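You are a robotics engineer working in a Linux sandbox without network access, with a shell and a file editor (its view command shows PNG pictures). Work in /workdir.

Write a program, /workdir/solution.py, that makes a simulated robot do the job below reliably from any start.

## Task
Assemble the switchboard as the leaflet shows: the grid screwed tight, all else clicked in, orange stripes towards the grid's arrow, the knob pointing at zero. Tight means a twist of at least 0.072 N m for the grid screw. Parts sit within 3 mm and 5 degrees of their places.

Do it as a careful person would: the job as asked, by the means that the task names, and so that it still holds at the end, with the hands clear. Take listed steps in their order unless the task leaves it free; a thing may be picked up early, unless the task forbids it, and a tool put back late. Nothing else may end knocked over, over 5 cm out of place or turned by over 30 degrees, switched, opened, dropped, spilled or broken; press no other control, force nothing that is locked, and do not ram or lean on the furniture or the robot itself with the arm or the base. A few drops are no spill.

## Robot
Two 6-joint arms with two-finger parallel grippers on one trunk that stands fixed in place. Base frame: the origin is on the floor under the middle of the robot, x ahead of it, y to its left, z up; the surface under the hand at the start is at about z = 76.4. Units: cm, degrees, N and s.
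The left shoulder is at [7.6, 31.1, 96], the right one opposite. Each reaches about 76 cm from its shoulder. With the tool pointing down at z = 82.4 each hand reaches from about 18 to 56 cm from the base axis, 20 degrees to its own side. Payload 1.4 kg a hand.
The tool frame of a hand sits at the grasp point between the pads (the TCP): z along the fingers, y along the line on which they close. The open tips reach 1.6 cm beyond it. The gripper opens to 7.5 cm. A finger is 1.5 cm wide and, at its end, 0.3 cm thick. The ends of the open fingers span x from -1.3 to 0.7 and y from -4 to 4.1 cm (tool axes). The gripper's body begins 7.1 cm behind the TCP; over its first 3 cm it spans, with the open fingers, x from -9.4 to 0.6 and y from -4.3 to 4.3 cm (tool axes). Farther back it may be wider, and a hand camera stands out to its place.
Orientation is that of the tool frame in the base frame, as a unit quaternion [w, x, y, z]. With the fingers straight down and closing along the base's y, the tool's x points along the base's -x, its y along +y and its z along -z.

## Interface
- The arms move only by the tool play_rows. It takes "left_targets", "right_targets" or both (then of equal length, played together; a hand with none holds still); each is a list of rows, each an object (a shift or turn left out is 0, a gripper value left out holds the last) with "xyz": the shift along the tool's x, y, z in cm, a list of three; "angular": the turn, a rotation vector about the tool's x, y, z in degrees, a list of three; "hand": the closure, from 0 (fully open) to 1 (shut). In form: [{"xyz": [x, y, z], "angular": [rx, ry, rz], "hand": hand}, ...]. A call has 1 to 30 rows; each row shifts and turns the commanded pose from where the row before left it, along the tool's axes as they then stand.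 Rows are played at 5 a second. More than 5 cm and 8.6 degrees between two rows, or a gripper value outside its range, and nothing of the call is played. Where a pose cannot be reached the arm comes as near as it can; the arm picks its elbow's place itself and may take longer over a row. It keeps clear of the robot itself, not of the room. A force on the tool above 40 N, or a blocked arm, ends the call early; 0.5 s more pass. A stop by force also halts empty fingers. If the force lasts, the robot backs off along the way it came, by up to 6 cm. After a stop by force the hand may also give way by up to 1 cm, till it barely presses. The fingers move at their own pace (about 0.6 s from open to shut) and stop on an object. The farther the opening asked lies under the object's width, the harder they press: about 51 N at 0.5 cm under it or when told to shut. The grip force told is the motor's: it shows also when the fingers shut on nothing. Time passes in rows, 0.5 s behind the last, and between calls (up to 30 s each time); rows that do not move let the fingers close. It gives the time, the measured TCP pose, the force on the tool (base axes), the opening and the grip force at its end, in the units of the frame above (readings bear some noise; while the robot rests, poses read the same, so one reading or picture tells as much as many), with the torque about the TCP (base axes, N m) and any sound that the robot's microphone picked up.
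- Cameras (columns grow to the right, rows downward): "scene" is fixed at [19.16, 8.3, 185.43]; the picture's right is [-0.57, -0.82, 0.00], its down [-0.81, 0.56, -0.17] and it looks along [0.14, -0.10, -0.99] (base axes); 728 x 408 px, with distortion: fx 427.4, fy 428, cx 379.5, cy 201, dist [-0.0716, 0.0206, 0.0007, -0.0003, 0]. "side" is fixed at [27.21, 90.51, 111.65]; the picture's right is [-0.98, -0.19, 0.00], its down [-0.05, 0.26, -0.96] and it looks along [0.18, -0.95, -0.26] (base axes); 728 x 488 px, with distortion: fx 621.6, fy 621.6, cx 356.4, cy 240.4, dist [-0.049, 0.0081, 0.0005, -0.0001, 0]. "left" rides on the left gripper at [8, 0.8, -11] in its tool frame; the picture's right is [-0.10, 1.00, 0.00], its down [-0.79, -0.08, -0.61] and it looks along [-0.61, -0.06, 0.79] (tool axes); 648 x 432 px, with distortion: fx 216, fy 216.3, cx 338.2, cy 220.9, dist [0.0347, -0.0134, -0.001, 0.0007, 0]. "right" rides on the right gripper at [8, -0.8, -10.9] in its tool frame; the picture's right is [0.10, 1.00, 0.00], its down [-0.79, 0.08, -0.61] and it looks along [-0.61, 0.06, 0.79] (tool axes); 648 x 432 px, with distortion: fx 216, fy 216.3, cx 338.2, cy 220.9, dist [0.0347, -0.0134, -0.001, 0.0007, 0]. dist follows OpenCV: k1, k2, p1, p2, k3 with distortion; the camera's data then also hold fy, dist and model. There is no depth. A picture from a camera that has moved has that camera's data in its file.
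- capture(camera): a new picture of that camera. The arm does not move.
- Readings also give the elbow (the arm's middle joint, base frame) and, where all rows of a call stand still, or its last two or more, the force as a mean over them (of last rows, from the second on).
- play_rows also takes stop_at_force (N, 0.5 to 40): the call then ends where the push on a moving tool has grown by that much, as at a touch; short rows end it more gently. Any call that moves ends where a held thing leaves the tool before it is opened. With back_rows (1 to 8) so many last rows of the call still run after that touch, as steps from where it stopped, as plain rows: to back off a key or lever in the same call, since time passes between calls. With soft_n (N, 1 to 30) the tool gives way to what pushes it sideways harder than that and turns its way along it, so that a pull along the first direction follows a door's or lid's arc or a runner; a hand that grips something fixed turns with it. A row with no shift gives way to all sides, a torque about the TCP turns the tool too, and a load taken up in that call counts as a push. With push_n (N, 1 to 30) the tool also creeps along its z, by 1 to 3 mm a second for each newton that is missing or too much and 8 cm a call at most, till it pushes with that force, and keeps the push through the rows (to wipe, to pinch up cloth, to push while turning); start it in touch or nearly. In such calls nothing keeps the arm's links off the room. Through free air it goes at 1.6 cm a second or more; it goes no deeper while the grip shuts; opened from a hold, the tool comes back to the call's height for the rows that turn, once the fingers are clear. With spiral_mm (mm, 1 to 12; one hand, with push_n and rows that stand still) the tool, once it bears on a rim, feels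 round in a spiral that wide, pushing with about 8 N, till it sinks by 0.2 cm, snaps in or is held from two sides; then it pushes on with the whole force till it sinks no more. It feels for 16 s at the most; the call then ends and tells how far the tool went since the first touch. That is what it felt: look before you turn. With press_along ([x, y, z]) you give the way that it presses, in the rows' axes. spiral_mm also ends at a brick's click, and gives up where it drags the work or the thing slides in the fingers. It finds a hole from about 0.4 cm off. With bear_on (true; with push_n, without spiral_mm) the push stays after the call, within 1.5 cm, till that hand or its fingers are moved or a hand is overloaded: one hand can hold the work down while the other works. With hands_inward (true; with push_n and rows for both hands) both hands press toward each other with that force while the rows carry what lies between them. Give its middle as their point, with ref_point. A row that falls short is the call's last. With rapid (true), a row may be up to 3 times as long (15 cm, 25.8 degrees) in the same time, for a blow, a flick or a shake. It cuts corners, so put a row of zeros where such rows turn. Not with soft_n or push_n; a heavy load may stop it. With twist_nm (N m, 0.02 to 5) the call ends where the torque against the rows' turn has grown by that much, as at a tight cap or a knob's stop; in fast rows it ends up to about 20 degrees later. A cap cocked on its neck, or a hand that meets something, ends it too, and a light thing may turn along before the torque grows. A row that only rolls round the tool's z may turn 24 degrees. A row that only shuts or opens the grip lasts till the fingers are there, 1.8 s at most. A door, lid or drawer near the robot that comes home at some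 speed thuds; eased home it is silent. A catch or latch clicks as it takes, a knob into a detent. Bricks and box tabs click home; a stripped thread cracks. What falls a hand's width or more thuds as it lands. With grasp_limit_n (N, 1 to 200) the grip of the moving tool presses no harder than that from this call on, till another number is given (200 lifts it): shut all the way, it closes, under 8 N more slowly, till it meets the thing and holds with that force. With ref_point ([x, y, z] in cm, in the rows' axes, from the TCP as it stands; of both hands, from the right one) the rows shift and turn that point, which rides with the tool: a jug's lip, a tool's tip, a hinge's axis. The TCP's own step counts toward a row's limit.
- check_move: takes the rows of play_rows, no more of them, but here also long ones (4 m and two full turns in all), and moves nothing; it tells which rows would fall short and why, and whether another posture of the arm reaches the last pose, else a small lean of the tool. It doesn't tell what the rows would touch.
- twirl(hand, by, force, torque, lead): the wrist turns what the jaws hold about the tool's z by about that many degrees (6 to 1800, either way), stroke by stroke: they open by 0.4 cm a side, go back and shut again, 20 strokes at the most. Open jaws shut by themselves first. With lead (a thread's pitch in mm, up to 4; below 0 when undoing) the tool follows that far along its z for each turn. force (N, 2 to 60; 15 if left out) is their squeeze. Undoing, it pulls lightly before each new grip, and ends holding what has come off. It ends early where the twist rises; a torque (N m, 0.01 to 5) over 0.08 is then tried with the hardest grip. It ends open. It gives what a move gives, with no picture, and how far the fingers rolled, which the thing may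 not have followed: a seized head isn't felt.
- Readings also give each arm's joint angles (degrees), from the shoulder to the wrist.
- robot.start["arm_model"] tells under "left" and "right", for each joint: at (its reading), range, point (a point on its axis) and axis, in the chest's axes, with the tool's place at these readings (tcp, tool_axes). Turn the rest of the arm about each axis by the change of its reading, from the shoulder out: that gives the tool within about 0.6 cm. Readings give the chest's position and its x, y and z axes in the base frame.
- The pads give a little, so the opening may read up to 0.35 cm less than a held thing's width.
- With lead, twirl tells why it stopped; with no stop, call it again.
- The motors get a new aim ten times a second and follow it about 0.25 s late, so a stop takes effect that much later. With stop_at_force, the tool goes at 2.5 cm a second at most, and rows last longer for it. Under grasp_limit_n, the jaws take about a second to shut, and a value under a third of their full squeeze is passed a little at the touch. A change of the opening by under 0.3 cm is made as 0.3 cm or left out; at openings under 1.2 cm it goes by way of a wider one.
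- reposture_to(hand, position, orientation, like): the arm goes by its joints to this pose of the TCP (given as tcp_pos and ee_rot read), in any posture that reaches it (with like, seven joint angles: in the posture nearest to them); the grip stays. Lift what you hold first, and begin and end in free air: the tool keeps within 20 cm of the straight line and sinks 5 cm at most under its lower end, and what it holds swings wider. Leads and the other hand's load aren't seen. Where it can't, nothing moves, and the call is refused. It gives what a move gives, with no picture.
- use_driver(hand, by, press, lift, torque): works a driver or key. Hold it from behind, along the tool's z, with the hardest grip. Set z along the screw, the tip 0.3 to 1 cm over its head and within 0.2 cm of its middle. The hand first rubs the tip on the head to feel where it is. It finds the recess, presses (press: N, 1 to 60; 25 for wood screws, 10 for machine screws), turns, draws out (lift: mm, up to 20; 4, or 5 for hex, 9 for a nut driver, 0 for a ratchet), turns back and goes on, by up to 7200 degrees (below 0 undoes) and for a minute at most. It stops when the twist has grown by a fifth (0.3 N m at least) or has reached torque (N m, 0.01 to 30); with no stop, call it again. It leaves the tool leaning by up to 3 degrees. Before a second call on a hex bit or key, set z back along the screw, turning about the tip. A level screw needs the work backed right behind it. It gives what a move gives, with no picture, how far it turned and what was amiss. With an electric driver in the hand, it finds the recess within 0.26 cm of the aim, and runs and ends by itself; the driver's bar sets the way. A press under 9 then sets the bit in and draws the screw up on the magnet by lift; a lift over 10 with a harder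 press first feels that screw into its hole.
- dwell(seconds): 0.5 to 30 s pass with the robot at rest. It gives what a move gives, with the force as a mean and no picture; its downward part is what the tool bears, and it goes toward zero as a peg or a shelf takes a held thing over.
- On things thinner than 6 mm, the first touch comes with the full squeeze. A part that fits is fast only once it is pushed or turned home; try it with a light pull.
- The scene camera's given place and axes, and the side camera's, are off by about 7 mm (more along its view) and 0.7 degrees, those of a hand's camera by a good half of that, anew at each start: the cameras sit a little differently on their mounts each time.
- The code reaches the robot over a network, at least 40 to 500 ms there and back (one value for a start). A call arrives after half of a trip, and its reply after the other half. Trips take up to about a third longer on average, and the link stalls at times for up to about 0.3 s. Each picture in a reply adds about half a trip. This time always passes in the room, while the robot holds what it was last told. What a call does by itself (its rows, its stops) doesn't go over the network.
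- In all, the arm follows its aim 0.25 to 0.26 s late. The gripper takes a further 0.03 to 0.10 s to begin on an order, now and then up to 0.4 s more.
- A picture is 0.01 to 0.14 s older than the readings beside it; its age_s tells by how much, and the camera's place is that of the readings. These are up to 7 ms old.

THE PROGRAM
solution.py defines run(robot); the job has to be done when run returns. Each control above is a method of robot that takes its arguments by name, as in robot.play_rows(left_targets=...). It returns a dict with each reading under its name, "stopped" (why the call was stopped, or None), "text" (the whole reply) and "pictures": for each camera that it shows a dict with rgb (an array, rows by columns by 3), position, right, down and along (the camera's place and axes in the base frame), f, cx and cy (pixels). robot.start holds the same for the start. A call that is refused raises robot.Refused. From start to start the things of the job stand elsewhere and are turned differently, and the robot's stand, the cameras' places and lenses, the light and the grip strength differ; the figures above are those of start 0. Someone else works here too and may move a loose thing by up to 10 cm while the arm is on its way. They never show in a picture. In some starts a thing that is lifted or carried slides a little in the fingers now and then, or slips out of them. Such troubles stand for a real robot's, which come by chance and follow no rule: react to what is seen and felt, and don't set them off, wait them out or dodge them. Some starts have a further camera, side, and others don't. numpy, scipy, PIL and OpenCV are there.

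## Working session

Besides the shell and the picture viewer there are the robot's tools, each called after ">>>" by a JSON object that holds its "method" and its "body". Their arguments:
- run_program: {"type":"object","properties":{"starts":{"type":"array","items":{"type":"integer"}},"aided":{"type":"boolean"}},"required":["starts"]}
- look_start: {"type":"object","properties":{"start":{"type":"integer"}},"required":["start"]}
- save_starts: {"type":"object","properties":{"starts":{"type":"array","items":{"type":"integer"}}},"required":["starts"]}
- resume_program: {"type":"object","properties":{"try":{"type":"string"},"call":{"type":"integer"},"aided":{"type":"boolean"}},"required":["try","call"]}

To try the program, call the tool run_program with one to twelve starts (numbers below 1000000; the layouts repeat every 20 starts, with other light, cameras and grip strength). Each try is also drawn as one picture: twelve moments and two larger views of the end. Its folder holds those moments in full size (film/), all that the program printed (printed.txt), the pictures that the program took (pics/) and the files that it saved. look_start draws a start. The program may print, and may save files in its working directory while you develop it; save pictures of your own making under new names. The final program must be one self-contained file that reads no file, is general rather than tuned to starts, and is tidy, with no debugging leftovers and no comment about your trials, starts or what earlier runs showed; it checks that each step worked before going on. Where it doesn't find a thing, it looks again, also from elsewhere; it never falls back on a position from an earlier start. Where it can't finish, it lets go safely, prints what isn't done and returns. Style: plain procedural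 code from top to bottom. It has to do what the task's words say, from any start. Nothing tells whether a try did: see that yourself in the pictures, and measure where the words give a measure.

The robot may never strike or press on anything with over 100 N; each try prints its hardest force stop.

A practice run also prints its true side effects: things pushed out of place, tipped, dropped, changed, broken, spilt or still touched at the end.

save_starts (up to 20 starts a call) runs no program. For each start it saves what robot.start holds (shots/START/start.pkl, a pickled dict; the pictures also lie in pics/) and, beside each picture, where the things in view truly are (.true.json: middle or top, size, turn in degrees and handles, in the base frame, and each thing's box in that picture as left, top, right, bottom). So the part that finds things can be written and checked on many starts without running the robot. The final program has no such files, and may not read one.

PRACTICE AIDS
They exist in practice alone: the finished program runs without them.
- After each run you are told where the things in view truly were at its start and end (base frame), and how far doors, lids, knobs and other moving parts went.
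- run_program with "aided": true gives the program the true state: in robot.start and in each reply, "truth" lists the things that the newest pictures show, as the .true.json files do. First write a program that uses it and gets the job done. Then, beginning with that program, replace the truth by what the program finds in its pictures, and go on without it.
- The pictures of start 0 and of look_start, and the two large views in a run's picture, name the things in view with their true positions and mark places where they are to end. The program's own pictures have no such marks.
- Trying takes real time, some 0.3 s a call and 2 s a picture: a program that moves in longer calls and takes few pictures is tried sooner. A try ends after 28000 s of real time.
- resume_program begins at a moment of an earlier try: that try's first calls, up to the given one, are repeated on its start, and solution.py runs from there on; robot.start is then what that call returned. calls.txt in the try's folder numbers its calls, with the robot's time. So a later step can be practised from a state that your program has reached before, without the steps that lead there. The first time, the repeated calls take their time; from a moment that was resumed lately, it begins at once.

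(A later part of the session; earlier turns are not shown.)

```bash
cd /workdir; cat src/l_run.py; cat src/j_plan.py; ./scr 046
```

```text
# ---------------------------------------------------------------- the job

def lay_out_seats():
    """Note for each part what it goes into and where, as the leaflet shows, and which side it favours so as to
    miss its neighbour. Returns the parts in the order of the steps."""
    box, grid, plate, knob, regulator = (things_of(kind)[0] for kind in ("box", "grid", "plate", "knob", "regulator"))
    rockers = sorted(things_of("rocker"), key=lambda part: norm(middle_of(part) - middle_of(box)))
    screws = things_of("screw")
    seats = [(grid, box, (0, 0, 3.1)), (screws[0], grid, (0, 7.8, -0.2)), (screws[1], grid, (0, -7.8, -0.2))]
    seats += [(part, grid, (3.9, y, -0.88)) for part, y in zip(rockers, (5.2, 2.6, 0, -2.6))]
    seats += [(things_of(kind)[0], grid, (x, y, -0.88)) for kind, x, y in (
        ("fuse", -3.9, 0), ("indicator", 3.9, -5.2), ("socket", -3.9, 3.9), ("regulator", -3.9, -3.9))]
    seats += [(knob, regulator, (0, 0, 2.8)), (plate, grid, (0, 0, -0.07))]
    for part, base, place in seats:
        part.base, part.seat, part.favour = base, flat(*place), np.array([0.05 * (part is plate), 0, 0])
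        if base is grid and place[0] > 0 and part is not rockers[0]:
            part.favour[1] = -0.05
    return [seat[0] for seat in seats]


def assemble():
    """Does the leaflet's steps in their order. Returns what is left undone, or None."""
    if not get_ready():
        return "anything: the board with the box was not found"
    board, screws = world.things[0], things_of("screw")
    seek([thing for thing in world.things if thing.lost and thing.kind != "screw"])
    seek(screws, carry(board.pose, (15.5, -7, 0)))
    parts = lay_out_seats()
    for part in parts:
        if not fit_part(part):
            return "the %s and all steps after it" % part.kind
        if part is screws[1] and not all(tighten(screw) for screw in screws):
            return "the tightening of the screws and all steps after it"
    plate = parts[-1]
    return None if plate in look_at(middle_of(plate), 24).seen else "the plate does not show in its place"


def run(robot):
    meet_robot(robot)
    undone = assemble()
    for hand in world.hands:
        if not hand.parked:
            park(hand)
    undone = world.undone + [undone] * bool(undone)
    print("Not done: " + "; ".join(undone) if undone else "The switchboard is assembled.")


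# ---------------------------------------------------------------- choosing how to take a part and where to put it

# The turns that make the fingers close along a part's x, y or z.
ALONG_X, ALONG_Y, ALONG_Z, AGAINST_Z = (0, 0, 90), (0, 0, 0), (90, 0, 0), (-90, 0, 0)

# A pinch: that turn, the point between the pads, the width there, a cost, and whether the part can go home held so.
PINCHES = dict(
    grid=[(ALONG_X, (0, y, 1.0), 1.3, abs(y) / 7, True) for y in (-3.5, 0, 3.5)]
    + [(ALONG_Y, (x, 0, 0.26), 2.8, 1.5, True) for x in (-3.7, 3.7)],
    plate=[(ALONG_X, (0, y, 2.27), 1.4, abs(y) / 7, True) for y in (-4, 0, 4)]
    + [(ALONG_Y, (x, y, 1.4), 3.2, 2, False) for x in (-4, 4) for y in (-8.15, 8.15)],
    knob=[(ALONG_Y, (0, 0, 0.85), 2.7, 0, True)],
    screw=[(ALONG_Y, (0, 0, 1.5), 0.8, 0, True), (ALONG_Y, (0, 0, 0.45), 0.35, 1, False)],
    **{kind: [(ALONG_X, (0, 0, 2.05), 4.6, 0, True), (ALONG_Y, (0, 0, 2.05), 2 * SHAPES[kind].high[1], 0.7, False)]
       + [(way, (0, 0, 1.55), 3.1, 1.2, False) for way in (ALONG_Z, AGAINST_Z) if kind in ("fuse", "indicator")]
       for kind in sum(LOOKALIKES, ())})

# Where on the pads that point may lie (the tool's x and z), and a cost.
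CONTACTS = ((0.1, 1.08, 0), (-0.3, 1.08, 0.05), (0.15, 1.35, 0.2), (0.4, 1.22, 0.15), (-0.6, 0.98, 0.15),
            (0.33, 1.42, 0.4), (0.52, 1.42, 0.5), (-0.33, 1.4, 0.5))
ROUND, EITHER_WAY = ("screw", "knob"), ("screw", "fuse", "indicator")
STAGING_COST, BENCH = 2.5, np.array([40.0, 0.0, 0.0])


def screw_lean(tool):
    """The corner of a leaning fingertip may meet the grid before the screw meets its thread. Returns the turn by
    which the screw had better go in aslant, and a cost."""
    leans = poses(np.zeros(3), turns(1, np.arange(-8, 9, 2)))
    corners = (leans @ tool)[:, 2] @ np.array([(-0.85, 0, 1.62, 1), (0.7, 0, 1.62, 1)]).T
    costs = 13 * np.maximum(0.92 - corners.min(1), 0) + 0.06 * np.abs(np.arange(-8, 9, 2))
    return leans[costs.argmin()], costs.min()


@functools.lru_cache(None)
def grips_of(kind):
    """All tool poses in a part's frame, but for turns that leave the part's shape as it is."""
    grips, body = [], Record(shape=SHAPES[kind], pose=np.eye(4))
    for way, centre, width, cost, final in PINCHES[kind]:
        pitch, contact = lattice(range(-180, 180, 4 if kind == "screw" else 6), range(len(CONTACTS))).T
        x, z, more = np.array(CONTACTS)[contact.astype(int)].T
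        tools = pose(centre, turn(way)) @ pointing((0, 0, 0), 0, pitch) @ poses(-np.c_[x, 0 * x, z], np.eye(3))
        free = clearance(world.hands[0], tools, width + 0.5, [body]) > 0.07
        for k, tool in enumerate(tools):
            lean, homing = screw_lean(tool) if kind == "screw" else (np.eye(4), 0)
            grips.append(Record(tool=tool, centre=np.array(centre, float), way=way, width=width, lean=lean,
                                cost=cost + more[k] if free[k] else np.inf,
                                homing=homing if final and free[k] and abs(pitch[k]) < 55 else np.inf))
    return grips


def ease(hand, tools, floor, height_at, least_room=3):
    """A cost for each tool pose; it is infinite where the arm cannot get there or the hand plainly meets something."""
    points, berth = hand_points(hand, 1.5)
    outer, bulk = ConvexHull(points).vertices, np.vstack([PALM_POINTS[::3], carry(hand.mount, CAMERA_POINTS)])
    cost, some = np.full(tools.shape[:-2], np.inf), tools[..., 2, 2] < -0.5
    lowest = (tools[some][:, 2] @ np.c_[points[outer], np.ones(len(outer))].T - berth[outer]).min(1)
    some[some] = lowest > np.broadcast_to(floor, cost.shape)[some]
    tools = tools[some]
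    room, tilt = joint_room(joints_for(hand, tools)), np.degrees(np.arccos(np.clip(-tools[:, 2, 2], -1, 1)))
    placed = bulk @ np.swapaxes(tools[:, :3, :3], 1, 2) + tools[:, None, :3, 3]
    fits = (room > least_room) & (placed[..., 2] > height_at(placed) + 0.6).all(1)
    cost[some] = np.where(fits, 6 / (np.abs(room) + 3) + 0.35 * (tilt / 45) ** 2, np.inf)
    return cost


def seat_costs(hand, part, tools, grips, height_at):
    """For each turn of the part and each grip: the cost of putting it home. A steep tool and camera are best,
    and for pressing a wrist that stands over the part."""
    cost = ease(hand, tools, BOARD_Z + 2, height_at, 4) + [grip.homing for grip in grips]
    sight = -tools[..., 2, :3] @ unit((0, 0, 1.2) - hand.mount[:3, 3])
    tilt, slant = (np.degrees(np.arccos(np.clip(cosine, -1, 1))) for cosine in (-tools[..., 2, 2], sight))
    cost += (np.maximum(tilt - 20, 0) / 16) ** 2 + 0.6 * (slant / 45) ** 2
    levers = wrist_levers(joints_for(hand, tools[np.isfinite(cost)])) * (0, 0, 0, 1, 1.3, 1) * (part.kind != "screw")
    cost[np.isfinite(cost)] += np.clip((norm(levers, axis=1) - 3.5) / 2.5, 0, 2.2) ** 2
    widths = np.broadcast_to([grip.width for grip in grips], cost.shape)
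    for width in np.unique(widths[np.isfinite(cost)]):
        for opening in (width - 0.2, loose_opening(width)):
            some = np.isfinite(cost) & (widths == width)
            if some.any():
                cost[some] += np.where(clearance(hand, tools[some], opening, obstacles(part)) > 0.03, 0, np.inf)
    return cost


def loose_opening(width):
    return max(width + 0.55, 2.2)


def free_places(part, seat, height_at):
    """A few level places with room round them, handy for both arms, where the part can be set down: x, y, z, cost."""
    half, ways = part.shape.high[:2], circle(0, 0, 1, 32)
    extent = 1 / np.abs(ways @ seat[:2, :2] / half).max(1) if part.shape.radius > 6 else np.full(32, norm(half))
    places = lattice(np.arange(20 + extent[0], 58, 1.5), np.arange(-42, 43, 1.5))
    level, margins = height_at(places), np.arange(-extent.max(), 12, 0.7)
    rings = np.maximum(extent + margins[:, None], 0)[..., None] * ways
    rises = height_at(places[:, None, None] + rings) - level[:, None, None]
    uneven, crowded = (np.abs(rises) > 0.1).mean(2), (rises > 1.2).mean(2)
    cost = (6 * uneven[:, margins < 3.5].mean(1) + 4 * crowded.mean(1) + 0.8 * (level < BOARD_Z - 0.1)
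            + norm(places - seat[:2, 3], axis=1) / 40 + (np.maximum(norm(places - (6, 0), axis=1) - 30, 0) / 25) ** 2
            + (places[:, 1] / 35) ** 2 + np.maximum(28 - places[:, 0], 0) / 4)
    cost[uneven[:, margins < 1.3].any(1) | (level > BOARD_Z + 0.1)] = np.inf
    chosen = []
    while len(chosen) < 8 and np.isfinite(cost.min()):
        chosen.append(np.r_[places[cost.argmin()], level[cost.argmin()], cost.min()])
        cost[norm(places - chosen[-1][:2], axis=1) < 8] = np.inf
    return np.reshape(chosen, (-1, 4))


def stages_of(part, seat, places, way):
    """Ways to set the part down when it is pinched this way: the poses in which it is let go, slightly tipped
    perhaps, and those in which it comes to rest. A large part stays square to its seat."""
    shape = part.shape
    rests = (78, -78) if part.kind == "screw" else (0,) if shape.radius > 6 else (0, 90, -90, 180)
    tips = (0, 20, -20, 42, -42) if part.kind == "screw" else (0,) if shape.radius > 6 else (0, 8, -8, 16, -16)
    headings = yaw_of(seat) + way[2] + np.arange(0, 360, 180 if shape.radius > 6 else 24)
    place, heading, rest = lattice(range(len(places)), headings, rests).T
    place = places[place.astype(int)]

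    def frames(angles):
        axes = turns(2, heading) @ turns(1, angles) @ turn(way).T
        lowest = (axes[:, 2] @ (shape.corners - shape.middle).T).min(1)
        return poses(place[:, :3] - np.outer(lowest, UP) - axes @ shape.middle, axes)

    return Record(rest=frames(rest), release=np.array([frames(rest + tip * np.sign(rest + 0.1)) for tip in tips]),
                  floor=place[:, 2], cost=0.4 * place[:, 3] + np.abs(tips)[:, None] / max(max(tips), 1))


def onward_costs(stages, grips, seats, seat, height_at):
    """For each turn of the part: what it would cost to get it home from each stage, or a guess where it can't be."""
    useful = np.flatnonzero(np.isfinite(seats).any((0, 1)))
    tilt = np.degrees(np.arccos(np.clip(stages.rest[:, 2, 2], -1, 1)))
    best = np.tile(9 + tilt / 22 + norm(stages.rest[:, :2, 3] - seat[:2, 3], axis=1) / 12, (seats.shape[1], 1))
    for (index, hand), half in itertools.product(enumerate(world.hands), (0, 1)) if len(useful) else ():
        tools = stages.rest[:, None] @ (flat(0, 0, 0, 180 * half) @ np.array([grips[g].tool for g in useful]))
        picks = ease(hand, tools, stages.floor[:, None] + 0.03, height_at, 6) + [grips[g].cost for g in useful]
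        turned = np.roll(seats[index], half * seats.shape[1] // 2, axis=0)[:, useful]
        best = np.minimum(best, (picks + turned[:, None]).min(2))
    return best


def way_out(hand, tool, opening, bodies, ways, margin=0.03):
    """The first of the shifts by which the open hand can come to the tool pose and leave it."""
    for way in ways:
        tools = poses(tool[:3, 3] + np.vstack([np.outer((0, 0.15, 0.4, 0.7, 1), way), way + UP]), tool[:3, :3])
        if (joint_room(joints_for(hand, tools[:-1])) > 1).all() and (clearance(hand, tools, opening, bodies) > margin).all():
            return way
    return None


def approach_of(hand, part, tool, width, margin):
    """The opening with which to come to the part, and the shift that leads away from it; None if there is no room."""
    others, back = obstacles(part), -tool[:3, 2]
    sideways, corners = unit(np.cross(tool[:3, 1], UP)), carry(part.pose, part.shape.corners)
    sideways *= np.sign(sideways[0])
    ways = [3.5 * UP, 3.5 * back, 2 * UP + 2 * unit(back * (1, 1, 0)), 4 * sideways + 1.5 * UP, 5.5 * sideways + 0.1 * UP]
    least = min(0.9, gaps(corners, [SHELF]).min() - 0.12)
    ways = [way for way in ways if min(gaps(corners + shift, [SHELF]).min() for shift in (way / 3, way, way + 3 * UP)) > least]
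    if clearance(hand, tool[None], width, others)[0] > margin:
        for opening in np.minimum(width + np.array([1.6, 0.9, 2.6]), FULL_OPENING):
            way = way_out(hand, tool, opening, others + [part], ways, margin)
            if way is not None:
                return opening, way
    return None


def best_stage(plan, part, stages, spin, turned, height_at):
    """Adds to the plan where to set the part down, should it not go home at once; returns the cost from there on."""
    plan.release = None
    if stages is not None:
        tools = stages.release @ inv(plan.hold @ turned)
        costs = STAGING_COST + stages.cost + stages.onward[spin] + ease(plan.hand, tools, stages.floor + 0.03, height_at)
        for at in zip(*np.unravel_index(np.argsort(costs, axis=None)[:6], costs.shape)):
            if costs[at] < np.inf and way_out(plan.hand, tools[at], plan.width + 1.2, obstacles(part), [3.5 * UP]) is not None:
                plan.release, plan.rest = tools[at], stages.rest[at[1]] @ inv(turned)
                plan.floor = stages.floor[at[1]]
                return costs[at]
    return np.inf


def plan_move(part, seat, unease=0.0, margin=0.03):
    """The best way to move the part: home if that goes well, else to a place where it lies better.

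    Unease adds chance to the costs, so that what has failed is not simply done again. The margin that the hand
    keeps from other things shrinks where there is no other way."""
    grips, spins = grips_of(part.kind), np.arange(0, 360, 15 if part.kind in ROUND else 180)
    turned = poses(np.zeros(3), turns(2, spins))
    held, leant = np.array([(grip.tool, grip.lean @ grip.tool) for grip in grips]).swapaxes(0, 1)
    heights, wide_heights = relief(obstacles(part), BENCH, 60, 0.6), relief(obstacles(part), BENCH, 60, 1.0, 5)
    seats = np.array([seat_costs(hand, part, (seat @ turned)[:, None] @ leant, grips, heights) for hand in world.hands])
    seat_spin = np.indices(seats.shape)[1]
    if part.kind in EITHER_WAY:
        seat_spin[:], seats[:] = seats.argmin(1)[:, None], seats.min(1)[:, None]
    places = free_places(part, seat, heights)
    stages = {way: stages_of(part, seat, places, way) for way in {grip.way for grip in grips} if len(places)}
    for each in stages.values():
        each.onward = onward_costs(each, grips, seats, seat, wide_heights)
    least = STAGING_COST + min((each.onward.min() + each.cost.min() for each in stages.values()), default=np.inf)

    # A lying screw that is out of reach for a square pinch is fetched askew; the fingers turn it as they close.
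    askew = range(-110, 115, 5) if part.kind == "screw" and abs(part.pose[2, 2]) < 0.96 else (0,)
    random, offers = np.random.default_rng(int(100 * unease)), []
    floor = min(carry(part.pose, part.shape.corners)[:, 2].min(), BOARD_Z) - 0.9 * (part.kind != "screw")
    for (index, hand), skew in itertools.product(enumerate(world.hands), askew):
        pivot = carry(part.pose, grips[0].centre)
        frames = nudged(part.pose, np.r_[0, 0, 0, 0, 0, skew], pivot) @ turned
        level = np.argsort(np.abs(frames[:, 2, 1]))[:2 if skew else None]
        tools = frames[level, None] @ held
        picks = (ease(hand, tools, floor, heights, 1.5) + [grip.cost for grip in grips] + np.sqrt(abs(skew)) / 2 + 0.2 * hand.parked
                 + [np.inf if skew and grip.width < 0.5 else 0 for grip in grips]
                 + 4 * np.abs(tools[..., 2, 1]) + unease * random.random((len(level), len(grips) // len(CONTACTS))).repeat(len(CONTACTS), 1))
        direct = seats[index, level] + (np.inf if skew else 0)
        offers += [(picks[s, g] + min(direct[s, g], least), picks[s, g], direct[s, g], index, level[s], g, tools[s, g])
                   for s, g in np.argwhere(np.isfinite(picks))]
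    best = Record(cost=np.inf)
    for bound, pick, direct, index, s, g, tool in sorted(offers, key=lambda offer: offer[0])[:4000]:
        if bound > best.cost - 0.1:
            break
        hand, grip = world.hands[index], grips[g]
        plan = Record(hand=hand, grip=inv(part.pose) @ tool, hold=inv(turned[s] @ grip.tool), width=grip.width,
                      centre=carry(turned[s], grip.centre), spin=turned[seat_spin[index, s, g]] @ grip.lean @ inv(turned[s]))
        staged = best_stage(plan, part, stages.get(grip.way), s, turned[s], wide_heights)
        plan.cost, plan.home = pick + min(direct, staged), direct <= staged
        approach = approach_of(hand, part, tool, grip.width, margin) if plan.cost < best.cost else None
        if approach is not None:
            best, (plan.opening, plan.away) = plan, approach
    if np.isfinite(best.cost):
        return best
    return plan_move(part, seat, unease, margin - 0.1) if margin > -0.15 else None
== 121: PH-t24-h24--0.33 p0.59 LUT p-0.04 p:0.,0.,0.5/0 r:0.,0.,0.5/0 =>T | Ps-t33-h88-0.52 takeX Ps-t42-h116-0.52 PH-t49-h28-0.33 p0.90 LUT DROP p-0.03 p:0.05,-0.02,0.5/0 r:-0.03,0.07,0.5/0 =>T |
== 123: PH-t28-h28-0.15 p0.74 LUT p0.72 p0.72 p0.76 p0.74 p0.25 p:-0.1,0.2,0.7/3 r:0.,0.,0.5/0 =>T | Ps-t47-h132-0.4 PH-t50-h28-0.33 p0.74 LUT p0.03 p:0.04,-0.,0.5/0 r:0.04,-0.,0.5/0 =>T |
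== 125: Ps-t16-h68-0.33 PH-t50-h28-0.33 p0.61 LUT p0.08 p:-0.04,0.,0.5/0 r:0.06,0.,0.5/0 =>T | PH-t16-h16-0.15 p0.76 LUT p-0.09 p:0.04,-0.,0.5/0 r:0.04,-0.,0.5/0 =>T |
== 126: Ps-t39-h40-0.4 Ps-t39-h40-0.4 takeX Ps-t38-h40-0.4 takeX Ps-t38-h116-0.4 Ps-t38-h116-0.4 takeX Ps-t38-h40-0.4 Ps-t38-h40-0.4 takeX Ps-t38-h40-0.4 Ps-t38-h40-0.4 takeX =>F | Ps-t39-h140-0.4 PH-t41-h36-0.33 p0.61 LUT p0.15 p:-0.1,0.,0.6/1 r:-0.06,-0.,0.5/0 =>T |
== 128: Ps-t37-h76-0.33 Ps-t4-h76-0.15 Ps-t9-h68-0.4 Ps-t8-h72-0.15 PH-t51-h24-0.33 p0.68 LUT p0.01 p:0.1,0.,0.5/0 r:0.,0.,0.5/0 =>T | Ps-t39-h140-0.4 PH-t43-h32-0.33 p0.77 LUT p0.01 p:-0.1,0.2,0.5/11 r:0.,0.,0.5/0 =>T |
== 129: PH-t36-h36-0.15 p0.55 LUT p0.29 p:0.06,0.2,0.7/3 r:-0.04,0.,0.5/0 =>T | Ps-t50-h16-0.33 PH-t48-h32-0.33 p0.67 LUT p0.10 p:0.,0.1,0.6/2 r:-0.1,0.,0.5/0 =>T |
== 130: Ps-t35-h64-0.33 PH-t47-h32-0.33 p0.45 LUT p0.35 p:-0.1,-0.3,0.8/6 r:0.,0.,0.5/0 =>T | Ps-t9-h88-0.15 Ps-t11-h68-0.15 PH-t47-h32-0.33 p0.57 LUT p0.30 p:0.1,0.,0.6/1 r:-0.1,0.,0.5/0 =>T |
== 131: Ps-t30-h104-0.15 PH-t50-h28-0.33 p0.70 LUT p0.04 p:0.,0.2,0.5/7 r:0.,0.,0.5/0 =>T | PH-t16-h16-0.15 p0.70 LUT p0.23 p:-0.2,-0.2,0.7/4 r:-0.1,0.,0.5/0 =>T |
== 132: PH-t16-h16-0.15 p0.73 LUT p-0.05 p:-0.04,0.,0.5/0 r:-0.04,0.,0.5/0 =>T | Ps-t35-h108-0.52 takeX Ps-t36-h112-0.4 takeX Ps-t35-h112-0.52 PH-t48-h28-0.33 p0.69 LUT p0.69 p0.08 p:0.14,-0.2,0.5/11 r:0.04,-0.,0.5/0 =>T |
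== 135: Ps-t40-h116-0.33 PH-t43-h36-0.33 DROP LUF seekT inspX seekT PH-t49-h28-0.33 p0.74 LUT p0.01 p:0.1,-0.1,0.5/8 r:-10.9,19.9,-2.9/78 =>T | inspX seekT inspX seekT inspX seekT inspX seekT inspX seekT inspX seekT inspX seekT inspX seekT inspX =>F |
== 136: Ps-t17-h96-0.15 Ps-t4-h80-0.15 PH-t49-h28-0.33 p0.61 LUT p0.14 p:-0.03,0.01,0.5/1 r:-0.03,-0.09,0.5/0 =>T | Ps-t3-h80-0.4 Ps-t20-h100-0.33 PH-t42-h36-0.33 p0.57 LUT p0.33 p:0.08,-0.22,0.7/6 r:0.19,-0.12,0.4/34 =>T |
== 139: Ps-t44-h136-0.4 PH-t40-h36-0.33 p0.74 LUT p0.12 p:-0.03,-0.09,0.5/9 r:-0.22,-0.48,0.6/66 =>T | PH-t35-h44-0.33 p0.60 LUT p0.30 p:-0.22,-0.2,0.8/6 r:0.03,-0.01,0.5/0 =>T |
```

```bash
cd /workdir; cat sec; echo; L=70 W=220 ./sec 046 126 screw 1 | head -90
```

```text
#!/bin/bash
# sec RUN START KIND [k]: the log of the k-th fit of that kind, without plain looks
awk -v K="$3" -v N="${4:-1}" '($0 ~ "FIT "K"$" || (K=="tighten" && $0 ~ /TIGHTEN$/)){n++} n==N{print} n==N && ($0 ~ "FIT "K" ->" || $0 ~ /TIGHTEN ->/){exit}' /workdir/runs/$1_start$2/log.txt | grep -v -E "^ *[0-9]+ c[0-9]+ +\. p[0-9]+ [lr] *([a-z]{3}:[0-9]+/(0.[6-9]|1.0) *)?$" | grep -v "${X:-xxxx}" | sed -E 's/ +/ /g; s/\[ /[/g; s/ \]/]/g; s/^ //' | cut -d' ' -f2- | cut -c1-${W:-170} | head -${L:-30}

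c88 FIT screw
c93 inspect True screw[62.8, -1.6, 76.7] yaw -61 tilt 79 TRUE d[-0.03 0. 0.08] yaw -27 tilt 78
c93 plan right stage cost 11.0 tilt 39 hold 40 w0.8 open 1.7 pad [0.4 1.22] lean 8 away [0. 0. 3.5] rest [33.1 -14.08 77.45] 78
c93 plan right stage cost 11.0 tilt 39 hold 40 w0.8 open 1.7 pad [0.4 1.22] lean 8 away [0. 0. 3.5] rest [33.1 -14.08 77.45] 78
c96 refit 0.67 cov 96 [0.23 -0. 0.13 -0.6 -0.25 10.67]
c99 . p38 r box:39/0.2 pla:32/0.2 MISSED box plate ALL OFF
c101 . p39 r box:40/0.1 pla:40/0.4 MISSED box plate ALL OFF
c101 refit 0.70 cov 94 [0.05 -0.02 -0.02 -0.49 -0.33 7.17]
c102 take False w 1.69 g 0.1 moved [0.31 -0. 0.11 -1.11 -0.56 17.84] TRUE d[-0.17 0.15 -0.02] yaw -27 tilt 78
c104 . p40 r fus:37/0.3 MISSED fuse 
c107 inspect True screw[62.7, -1.6, 76.8] yaw -62 tilt 78 TRUE d[-0.01 0.02 0.04] yaw -27 tilt 78
c107 plan right stage cost 12.0 tilt 38 hold 40 w0.8 open 1.7 pad [0.4 1.22] lean 8 away [0. 0. 3.5] rest [33.1 -14.08 77.45] 78
c110 refit 0.60 cov 77 [0.22 -0.04 0.13 -0.43 -0.09 11.89]
c112 refit 0.59 cov 55 [0.04 -0.02 -0.01 -0.54 -0.39 5.47]
c113 take False w 1.74 g 0.0 moved [0.28 -0.04 0.13 -1.01 -0.45 17.36] TRUE d[-0.12 0.18 -0.07] yaw -27 tilt 78
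c118 . p45 r box:41/0.3 MISSED box 
c118 inspect True screw[62.8, -1.7, 76.8] yaw -60 tilt 78 TRUE d[0.01 0.11 0.03] yaw -27 tilt 78
c118 plan right stage cost 11.3 tilt 38 hold 116 w0.8 open 1.7 pad [0.4 1.22] lean 0 away [0. 0. 3.5] rest [32.97 -11.18 77.46] 78
c118 plan right stage cost 11.3 tilt 38 hold 116 w0.8 open 1.7 pad [0.4 1.22] lean 0 away [0. 0. 3.5] rest [32.97 -11.18 77.46] 78
c121 . p46 r pla:34/0.4 MISSED plate 
c121 refit 0.64 cov 80 [0.23 -0.04 0.13 -0.64 -0.29 9.]
c123 . p47 r pla:40/0.2 MISSED plate ALL OFF
c125 . p48 r ALL OFF
c125 refit 0.71 cov 59 [0.07 -0.04 0. -0.46 -0.3 5.35]
c126 take False w 1.74 g 0.0 moved [0.33 -0.06 0.14 -1.11 -0.59 14.35] TRUE d[-0.18 0.27 -0.1] yaw -27 tilt 78
c131 inspect True screw[62.8, -1.6, 76.7] yaw -62 tilt 78 TRUE d[-0.01 0.08 0.05] yaw -27 tilt 78
c131 plan right stage cost 11.6 tilt 38 hold 40 w0.8 open 1.7 pad [0.4 1.22] lean 8 away [0. 0. 3.5] rest [42.29 -13.81 77.46] 78
c131 plan right stage cost 11.6 tilt 38 hold 40 w0.8 open 1.7 pad [0.4 1.22] lean 8 away [0. 0. 3.5] rest [42.29 -13.81 77.46] 78
c134 refit 0.64 cov 97 [0.22 0.02 0.14 -0.57 -0.21 9.2]
c136 . p52 r pla:34/0.3 MISSED plate ALL OFF
c138 . p53 r pla:35/0.3 MISSED plate 
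c138 refit 0.73 cov 79 [0.09 -0.06 -0. -0.42 -0.24 6.11]
c139 take False w 1.74 g 0.2 moved [0.33 -0.03 0.14 -1. -0.45 15.31] TRUE d[-0.2 0.21 -0.07] yaw -27 tilt 78
c141 afresh fuse [0.47 -0.3 -0.01 0. 0.01 -0.23] 19/0.74
c144 inspect True screw[62.8, -1.6, 76.8] yaw -61 tilt 78 TRUE d[0. 0.01 0.03] yaw -27 tilt 78
c144 plan right stage cost 11.8 tilt 38 hold 40 w0.8 open 1.7 pad [0.4 1.22] lean 8 away [0. 0. 3.5] rest [33.1 -12.58 77.46] 78
c144 plan right stage cost 11.8 tilt 38 hold 40 w0.8 open 1.7 pad [0.4 1.22] lean 8 away [0. 0. 3.5] rest [33.1 -12.58 77.46] 78
c147 refit 0.71 cov 92 [0.28 -0.09 0.12 -0.35 -0.05 11.67]
c149 . p57 r box:45/0.0 MISSED box ALL OFF
c151 . p58 r box:45/0.0 MISSED box ALL OFF
c151 refit 0.67 cov 84 [0.04 0.01 0.02 -0.23 -0.12 5.21]
c152 take False w 1.66 g 0.1 moved [0.34 -0.06 0.14 -0.59 -0.17 16.88] TRUE d[-0.18 0.19 -0.1] yaw -27 tilt 78
c152 FIT screw -> False cpu 84
```

```bash
cd /workdir; cat dev/live.py
```

```text
# development harness: runs src/*.py with logging, saved pictures and saved states
import os,sys,time,pickle,functools,traceback,glob,copyreg
os.environ.setdefault('OPENBLAS_NUM_THREADS','1')
import env
from env import *
np.set_printoptions(suppress=True,linewidth=200,precision=2)
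env.Thing.__module__='env'
L=Record(depth=0,calls=0,pics=0,truth=[],t=0,cpu=time.process_time(),last='')
def out(*a): print(f"{L.t:5.0f} c{L.calls:<4d}"+'  '*L.depth,*a)
class TimeUp(BaseException): pass
L.until=time.time()+3600*float(os.environ.get('HOURS',2.7))
class Spy:
    def __init__(s,r): s.r=r; s.start=r.start; s.Refused=r.Refused
    def __getattr__(s,k):
        f=getattr(s.r,k)
        def g(**kw):
            if time.time()>L.until: raise TimeUp()
            try: o=f(**kw)
            except s.Refused as e: out('REFUSED',str(e)[:200]); raise
            L.calls+=1; L.t=o.get('time',L.t)
            if 'truth' in o: L.truth=o['truth']
            if k=='capture': L.pics+=1; L.pic=o['pictures'][kw['camera']]
            extra=[l for l in o['text'].split('\n') if l and l!='heard: snap' and 'torque grew' not in l and not l.startswith(('time:','left_','right_','chest','left joints','right joints','stops so far'))]
            if extra and k!='capture': out('said:',' | '.join(extra).replace('; the commanded pose is now the measured one','')[:230])
            return o
        return g
def nm(t): return t.kind if hasattr(t,'kind') else str(t)
def where(t): return f"{t.kind}{middle_of(t).round(1).tolist()} yaw {yaw_of(t.pose):.0f} tilt {angle_between(t.pose[:3,2],UP):.0f}"+(' LOST' if t.lost else '')
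def truth_of(t):
    B=[b for b in truth_bodies(L.truth) if b.kind=='box']; T=[x for x in L.truth if NAMES.get(x['name'])==t.kind]
    if not B or not T or world.things[1].lost: return ''
    M=world.things[1].pose@inv(B[0].pose); c=min(T,key=lambda x:norm(carry(M,x['centre'])-middle_of(t)))
    return f" TRUE d{carry(M,c['centre'])-middle_of(t)} yaw {wrap(c['yaw']+90+yaw_of(M)):.0f} tilt {c['tilt']}"
def audit():
    B=[x for x in L.truth if x['name']=='surface box'] or [x for x in L.truth if x['name']=='module grid']
    if not B: return out('AUDIT no box')
    G=flat(*B[0]['centre'][:2],0,B[0]['yaw']+90); r=[]; want=dict(grid=81.1,screw=80.5,rocker=81.2,indicator=81.05,fuse=81.1,socket=80.9,regulator=81.4,knob=83.15,plate=81.8)
    for t in world.things:
        T=[x for x in L.truth if NAMES.get(x['name'])==t.kind]
        if t.kind not in want: continue
        if not T: r.append(t.kind[:3]+'?'); continue
        s=(t.base.seat@t.seat if t.kind=='knob' else t.seat)[:2,3]*(t.kind!='grid'); c=min(T,key=lambda x:norm(carry(inv(G),x['centre'])[:2]-s))
        d=carry(inv(G),c['centre'])-np.r_[s,want[t.kind]]; y=0 if t.kind=='screw' else wrap(c['yaw']-B[0]['yaw'],180 if t.kind in('fuse','indicator') else 360)
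        if t.kind=='screw' and norm(d)>10: r.append('scr?')
        elif norm(d)>.17 or abs(y)>2 or c['tilt']>1: r.append(f"{t.kind} {d} yaw {y} tilt {c['tilt']}")
    out('AUDIT',*r)
def save(name):
    d={k:v for k,v in world.__dict__.items() if k not in('robot','reply','view')}
    pickle.dump(dict(world=d,calls=L.calls,pics=L.pics),open(name+'.state','wb')); out('== state',name)
def wrapf(name,before=None,after=None,nest=True):
    f=getattr(env,name)
    def g(*a,**k):
        if before: before(*a,**k)
        L.depth+=nest
        try: r=f(*a,**k)
        finally: L.depth-=nest
        if after: after(r,*a,**k)
        return r
    setattr(env,name,g)
def dump_view(v):
    ok,jpg=cv2.imencode('.png',np.asarray(L.pic['rgb'])[...,::-1])
    pickle.dump(dict(png=jpg,pic={k:x for k,x in L.pic.items() if k!='rgb'},pose=v.pose,hand=v.hand.name,tool=tool_of(v.hand),width=v.hand.width,joints=[h.joints for h in world.hands],
        things=[(t.kind,t.pose,t.lost) for t in world.things],before=L.before,shares=[(t.kind,t.holder is not None,*x) for t,x in v.shares.items()],truth=L.truth),open(f'p{L.pics:03d}.pk','wb'))
def b_look(v,ignore=()):
    L.before=pickle.dumps(dict(world={k:x for k,x in world.__dict__.items() if k not in('robot','reply','view','things')},things=[{k:x for k,x in t.__dict__.items() if k in('kind','pose','slot','grip','lost')}|dict(host=t.host and world.things.index(t.host),holder=t.holder and t.holder.name) for t in world.things],ignore=[world.things.index(t) for t in ignore]))
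def a_look(r,v,ignore=()):
    dump_view(v)
    out(f'. p{L.pics}',v.hand.name[0],' '.join(f'{t.kind[:3]}:{n}/{s:.1f}' for t,(n,s) in v.shares.items() if t.holder or (n>=30 and s<.45)),*(['MISSED',*map(nm,v.missed)] if v.missed else []),'ALL OFF'*int(v.all_off))
def a_afresh(r,v,g):
    d=twist_between(L.was,g[0].pose,g[0].shape.middle)
    if norm(d[:3])>.15 or norm(d[3:])>1.5: out('afresh',g[0].kind,d,'%d/%.2f'%overall(r.values()))
def a_plan(p,part,*a):
    if p is None: return out('plan NONE')
    out('plan',p.hand.name,'HOME' if p.home else 'stage',f'cost {p.cost:.1f} tilt {angle_between((part.pose@p.grip)[:3,2],-UP):.0f} hold {angle_between(p.hold[:3,2],-UP):.0f} w{p.width:.1f} open {p.opening:.1f} pad',carry(p.hold,p.centre)[[0,2]],'lean %.0f'%angle_between(p.spin[:3,2],UP),'away',p.away,*([] if p.home else ['rest',p.rest[:3,3],round(angle_between(p.rest[:3,2],UP))]))
def hook():
    wrapf('refine',before=b_look,after=a_look,nest=False); wrapf('fit_afresh',before=lambda v,g:setattr(L,'was',g[0].pose),after=a_afresh,nest=False)
    wrapf('calibrate_camera',after=lambda r,h:out('calibrate',h.name,r),nest=False)
    wrapf('get_ready',after=lambda r:(out('ready',r,where(world.things[0]),where(world.things[1]),*[f'{h.error[:6]} {h.error[6:12]}' for h in world.hands]),save('ready')))
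    wrapf('seek',before=lambda t,near=None:out('seek',*map(nm,t)),after=lambda r,t,near=None:(out('seek ->',r),[out('  ',where(x),truth_of(x)) for x in t]))
    wrapf('inspect',after=lambda r,t:out('inspect',r,where(t),truth_of(t)))
    wrapf('plan_move',after=a_plan)
    wrapf('take',before=lambda t,p:setattr(L,'planned',t.pose),after=lambda r,t,p:out('take',r,'w',p.hand.width,'g',p.hand.squeeze,*(['slip',twist_between(p.hold,t.grip,p.centre),truth_of(t)] if t.holder else ['moved',twist_between(L.planned,t.pose,p.centre),truth_of(t)])))
    wrapf('slide',after=lambda r,h,*a,**k:r or 'twist_nm' in k or out('slide FAILED',h.name,'room %.0f'%joint_room(joints_for(h,a[-1])),'F',h.force.round()),nest=False)
    wrapf('settle',after=lambda r,h,*a,**k:r or out('settle FAILED','F',h.force.round()),nest=False)
    wrapf('sight',after=lambda r,h,t:r or out('sight FAILED',t.kind,world.view.shares.get(t)),nest=False)
    wrapf('set_down',after=lambda r,t,*a:out('set_down',where(t)))
    wrapf('line_up',after=lambda r,t,p:out('line_up',r,'off',twist_between(seat_of(t)@p.spin,t.pose),truth_of(t)))
    def b_any(h,*a): L.tool=tool_of(h); L.lev=env.wrist_levers(h.joints)[3:].round(); L.c0=L.calls; L.k0=world.clicks
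    def moved(h): d=twist_between(L.tool,tool_of(h),(0,0,1.3)); return 'lev %s drift %.2f bend %.1f F %.0f'%(L.lev,norm(d[:2]),norm(d[3:]),h.force[2])+(' h %.2f'%env.height_over_seat(h.held,Record(hand=h)) if h.held else ' dz %.2f'%d[2])
    wrapf('press',before=b_any,after=lambda r,h,f,*a,**k:(h.held or not 0.5<h.width<1.1) and out('press',f,moved(h)),nest=False)
    wrapf('bear_down',before=b_any,after=lambda r,h,c:out('bear','CLICK' if world.clicks>L.k0 else 'no','calls',L.calls-L.c0,moved(h)),nest=False)
    def screw_truth(tag):
        B=[x for x in L.truth if x['name']=='surface box']; T=[x for x in L.truth if x['name']=='grid screw']; s=L.__dict__.get('screw')
        if not B or not T or s is None: return
        G=flat(*B[0]['centre'][:2],0,B[0]['yaw']+90); w=np.r_[s.seat[:2,3],80.5]; c=min(T,key=lambda x:norm(carry(inv(G),x['centre'])-w)); out('ST',tag,carry(inv(G),c['centre'])-w,c['tilt']); s.bad=c['tilt']>8
    wrapf('lower_in',after=lambda r,s,p:s.kind=='screw' and (setattr(L,'screw',s),screw_truth('pressed')),nest=False)
    wrapf('let_go',after=lambda r,h,o:(screw_truth('risen'),setattr(L,'screw',None)),nest=False)
    wrapf('put_home',after=lambda r,t,p:out('put_home',r,'off',twist_between(seat_of(t),t.pose),truth_of(t)))
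    wrapf('refit_screw',after=lambda r,s,*a:out('refit %.2f cov %.0f'%(r.share,r.covered),twist_between(s.pose,r.pose,(0,0,1.4))),nest=False)
    wrapf('fit_part',before=lambda t:(save('%02d%s'%(L.calls,t.kind)),out('FIT',t.kind)),after=lambda r,t:out('FIT',t.kind,'->',r,'cpu %.0f'%time.process_time()))
    wrapf('tighten',before=lambda t:(save('%02dtighten'%L.calls),out('TIGHTEN')),after=lambda r,t:out('TIGHTEN ->',r,where(world.things[1]),truth_of(t)))
    wrapf('turn_stroke',after=lambda r,s,h,*a:(r is not False or a[3] is not env.RUNNING) and out('turned',a[3],r,'total %.0f'%s.turned,*[(x['centre'][2],x['yaw']) for x in L.truth if x['name'] in('surface box','grid screw')]),nest=False)
    wrapf('off_seat',after=lambda r,t:out('off_seat %.2f %.1f'%r,truth_of(t)))
    wrapf('click_in',after=lambda r,t,h:out('click_in',r,truth_of(t)))
    old=env.exact_support; L.es=[]
    def es(*a): r=old(*a); L.es.append(r[0]); return r
    env.exact_support=es
    wrapf('faces_right',before=lambda *a:L.es.clear(),after=lambda r,t,v:t.kind in VARIANTS and (not r or L.es[0]-max(L.es[1:])<150) and out('faces',r,'%.0f vs %.0f'%(L.es[0],max(L.es[1:]))),nest=False)
    wrapf('assemble',after=lambda r:(out('RESULT',r),hasattr(world.things[2],'seat') and audit()),nest=False)
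    wrapf('best_stroke',after=lambda r,p:out('stroke',*([r[1].name,*np.round(r[2:])] if r else ['NONE'])))
    wrapf('feel_tip',after=lambda r,t,p:out('felt',truth_of(t)))
    wrapf('set_opening',after=lambda r,h,o,**k:screw_truth('opened'),nest=False)
    wrapf('travel',after=lambda r,h,*a:r or out('travel FAILED',h.name),nest=False)
env.MOST_FAILURES=4
def start(robot,state=None):
    sys.stdout=open('log.txt','w',buffering=1); hook(); spy=Spy(robot); L.truth=robot.start.get('truth',[])
    if state:
        d=pickle.load(open(state,'rb')); world.__dict__.update(d['world']); world.robot=spy; L.calls,L.pics=d['calls'],d['pics']
        for t in world.things: t.shape=SHAPES[t.kind]; t.duds=[]; t.favour=np.zeros(3)
        for h in world.hands: h.aim=None
        if not hasattr(world.hands[0],'sightings'):
            for h in world.hands: h.sightings=[]
            for f in sorted(glob.glob(os.path.dirname(state)+'/p*.pk'))[:L.pics]:
                p=pickle.load(open(f,'rb')); k=int(p['hand']=='right'); h=pickle.loads(p['before'])['world']['hands'][k]; world.hands[k].sightings.append((h.read,h.read@h.mounts[-1]))
            for h in world.hands:
                m,h.bias=reckoned_mount(h); h.error[17:20]*=0; h.last_read=None
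                h.mount=m@inv(mean_pose(h.mounts))@h.mount if 0 else h.mount
        note(robot.start if 'left_tcp_pos' in robot.start else spy.dwell(seconds=.5))
    return spy
def guarded(f,*a):
    try: f(*a)
    except TimeUp: out('TIME UP'); audit()
    except Exception: traceback.print_exc(file=sys.stdout); sys.__stdout__.write('CRASH\n')
    out('END cpu %.0f pics %d'%(time.process_time(),L.pics))
def keep_going():
    f,t=env.fit_part,env.tighten
    def safe(g,p):
        try: g(p)
        except Exception:
            traceback.print_exc(file=sys.stdout); sys.__stdout__.write('CRASH\n')
            for h in world.hands:
                if h.held: env.let_go(h,3)
        return True
    env.fit_part=lambda p: safe(f,p) and (p.kind!='grid' or p.host is not None); env.tighten=lambda s: s.host is None or safe(t,s)
def full(robot,tight=True):
    spy=start(robot)
    if not tight: env.tighten=lambda s:True
    keep_going(); guarded(env.run,spy)
def rest(robot,state):
    """resume from a '<call><kind>.state' and do all that is left"""
    spy=start(robot,state); keep_going()
    def go():
        S=things_of('screw'); order=[things_of('grid')[0],*S,*sorted(things_of('rocker'),key=lambda p:-p.seat[1,3]),*[things_of(k)[0] for k in('fuse','indicator','socket','regulator','knob','plate')]]
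        for p in order:
            if p.host is None: env.fit_part(p)
            if p is S[1] and 'rocker' not in state and ('screw' in state or 'grid' in state or 'tighten' in state): [env.tighten(s) for s in S]
        for h in world.hands: env.park(h)
        env.look_at(middle_of(world.things[1]),24); audit()
    guarded(go)
def peek(s):
    V=[]
    for _ in range(2): V.append(env.look_at(env.mouth_of(s),15,V))
    out('PEEK',L.pics,getattr(s,'bad',None))
def some(robot,kinds):
    """only one part of each of these kinds (a kind may repeat)"""
    spy=start(robot); keep_going(); f=env.fit_part; kinds=list(kinds); env.tighten=lambda s:(peek(s),True)
    def g(p):
        if p.kind not in kinds: return True
        kinds.remove(p.kind); return f(p)
    env.fit_part=g; guarded(env.run,spy)
START=int(os.getcwd().split('start')[-1]) if 'start' in os.getcwd() else None
```

```bash
cd /workdir; cat dev/pk.py; S=1 python3 dev/pk.py 046 126 36 37 38 39; ./fn sight refit_screw inspect
```

```text
# pk.py RUN START n n n  : tile logged looks with overlays (env S scale, C columns, CROP x0,y0,x1,y1, RAW=1)
from env import *
d=glob.glob(f'/workdir/runs/{sys.argv[1]}*start{sys.argv[2]}')[0]; ims=[]; s=float(os.environ.get('S',1))
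for n in sys.argv[3:]:
    v=load_pk(f'{d}/p{int(n):03d}.pk'); hb=[Record(shape=PALM,pose=v.d["tool"])]+[Record(shape=f,pose=v.d['tool']@flat(0,sd*v.d['width']/2,0)) for f,sd in zip(FINGERS,(1,-1))]
    im=draw(v,[] if os.environ.get('RAW') else v.bodies,hb,s) if not os.environ.get('RAW') else cv2.resize((255*(np.clip(v.rgb[...,::-1],0,255)/255)**.75).astype('u1'),None,fx=s,fy=s,interpolation=cv2.INTER_CUBIC)
    if os.environ.get('CROP'): a,b,c,e=(int(int(x)*s) for x in os.environ['CROP'].split(',')); im=im[b:e,a:c]
    ims.append(label(im,n))
tile(ims,int(os.environ.get('C',2)))
def sight(hand, part):
    """Look from where the hand is and refine the poses; tells whether the part shows about where it was thought."""
    world.view = view = look(hand)
    if part.kind != "screw":
        return part in view.seen
    balance(view)
    found = refit_screw(part, view)
    hidden, held = found.covered < 30, part.holder is not None
    if found.share > (0.65 if held else 0.5) and not hidden:
        part.pose, part.grip = found.pose, inv(tool_of(hand)) @ found.pose
    return found.share > 0.25 or hidden or held

def refit_screw(screw, view):
    """The screw as one more picture shows it. In the fingers it may have slid and tipped."""
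    head, middle = carry(screw.pose, (0, 0, 1.4)), middle_of(screw)
    patches = grey_patches(middle, [evidence(view, scenery([screw]), window_round(view, middle, 2.4))], 0.55)
    held, tip_shows = screw.holder is not None, angle_between(screw.pose[:3, 2], view.pose[:3, 3] - head) > 20
    axes = np.diag((0.09, 0.09, 0.07, 1, 1, 4 * tip_shows))
    if held:
        axes = both_axes(tool_of(screw.holder)) * (0.1, 0.02, 0.1, 2 * tip_shows, 4 * tip_shows, 0.5 * tip_shows)

    def frames_of(states):
        twists = states @ axes.T
        spins = Rotation.from_rotvec(np.radians(twists[:, 3:])).as_matrix()
        return poses(head + twists[:, :3] + spins @ (middle - head), spins @ screw.pose[:3, :3])

    starts = lattice((0, -3, 3), [0], [0], [0], (0, -2, 2), [0])[:9 if held else 1]
    return min((fit_screw(frames_of, start, patches, 0.015, 0.075 * held) for start in starts), key=lambda each: each.cost)

def inspect(thing):
    """Look at a loose thing closely from two sides and settle how it lies. Tells whether it is there."""
    views, middle, body = [], middle_of(thing), whole(thing)
    for _ in range(2):
        views.append(look_at(middle, 14 + body.shape.radius, views, ignore=family(thing)))
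    others, stride = scenery(family(thing)), 1 + (body.shape.radius > 6)
    evidences = [evidence(view, others, window_round(view, middle, body.shape.radius + 2.5), stride) for view in views]
    rivals = [Record(kind=kind, shape=SHAPES[kind]) for kinds in LOOKALIKES if thing.kind in kinds for kind in kinds]
    seeds = [seed for seed in seeds_of([body], evidences, 3 * (thing.kind == "screw")) if norm((seed - middle)[:2]) < 2.8]
    seed = min(seeds, key=lambda seed: norm(seed - middle), default=middle)
    offers = offers_at(seed, rivals or [body], evidences, others, [thing])
    best = max((offer for offer in offers if offer.kind == thing.kind), key=worth, default=None)
    rival = max(offers, key=lambda offer: offer.total * (1 if offer.kind == thing.kind else 0.93), default=None)
    if rival is not None and rival.kind != thing.kind:
        # Two modules have been taken for each other.
        loose = [other for other in things_of(rival.kind) if other.host is None]
        if len(loose) == 1 and rival.share > 0.6:
            take_find(loose[0], rival)
        return False
    if best is None or best.share < 0.45 and best.total < 1.5 * best.covered:
        return False
    take_find(thing, best)
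    return True
```

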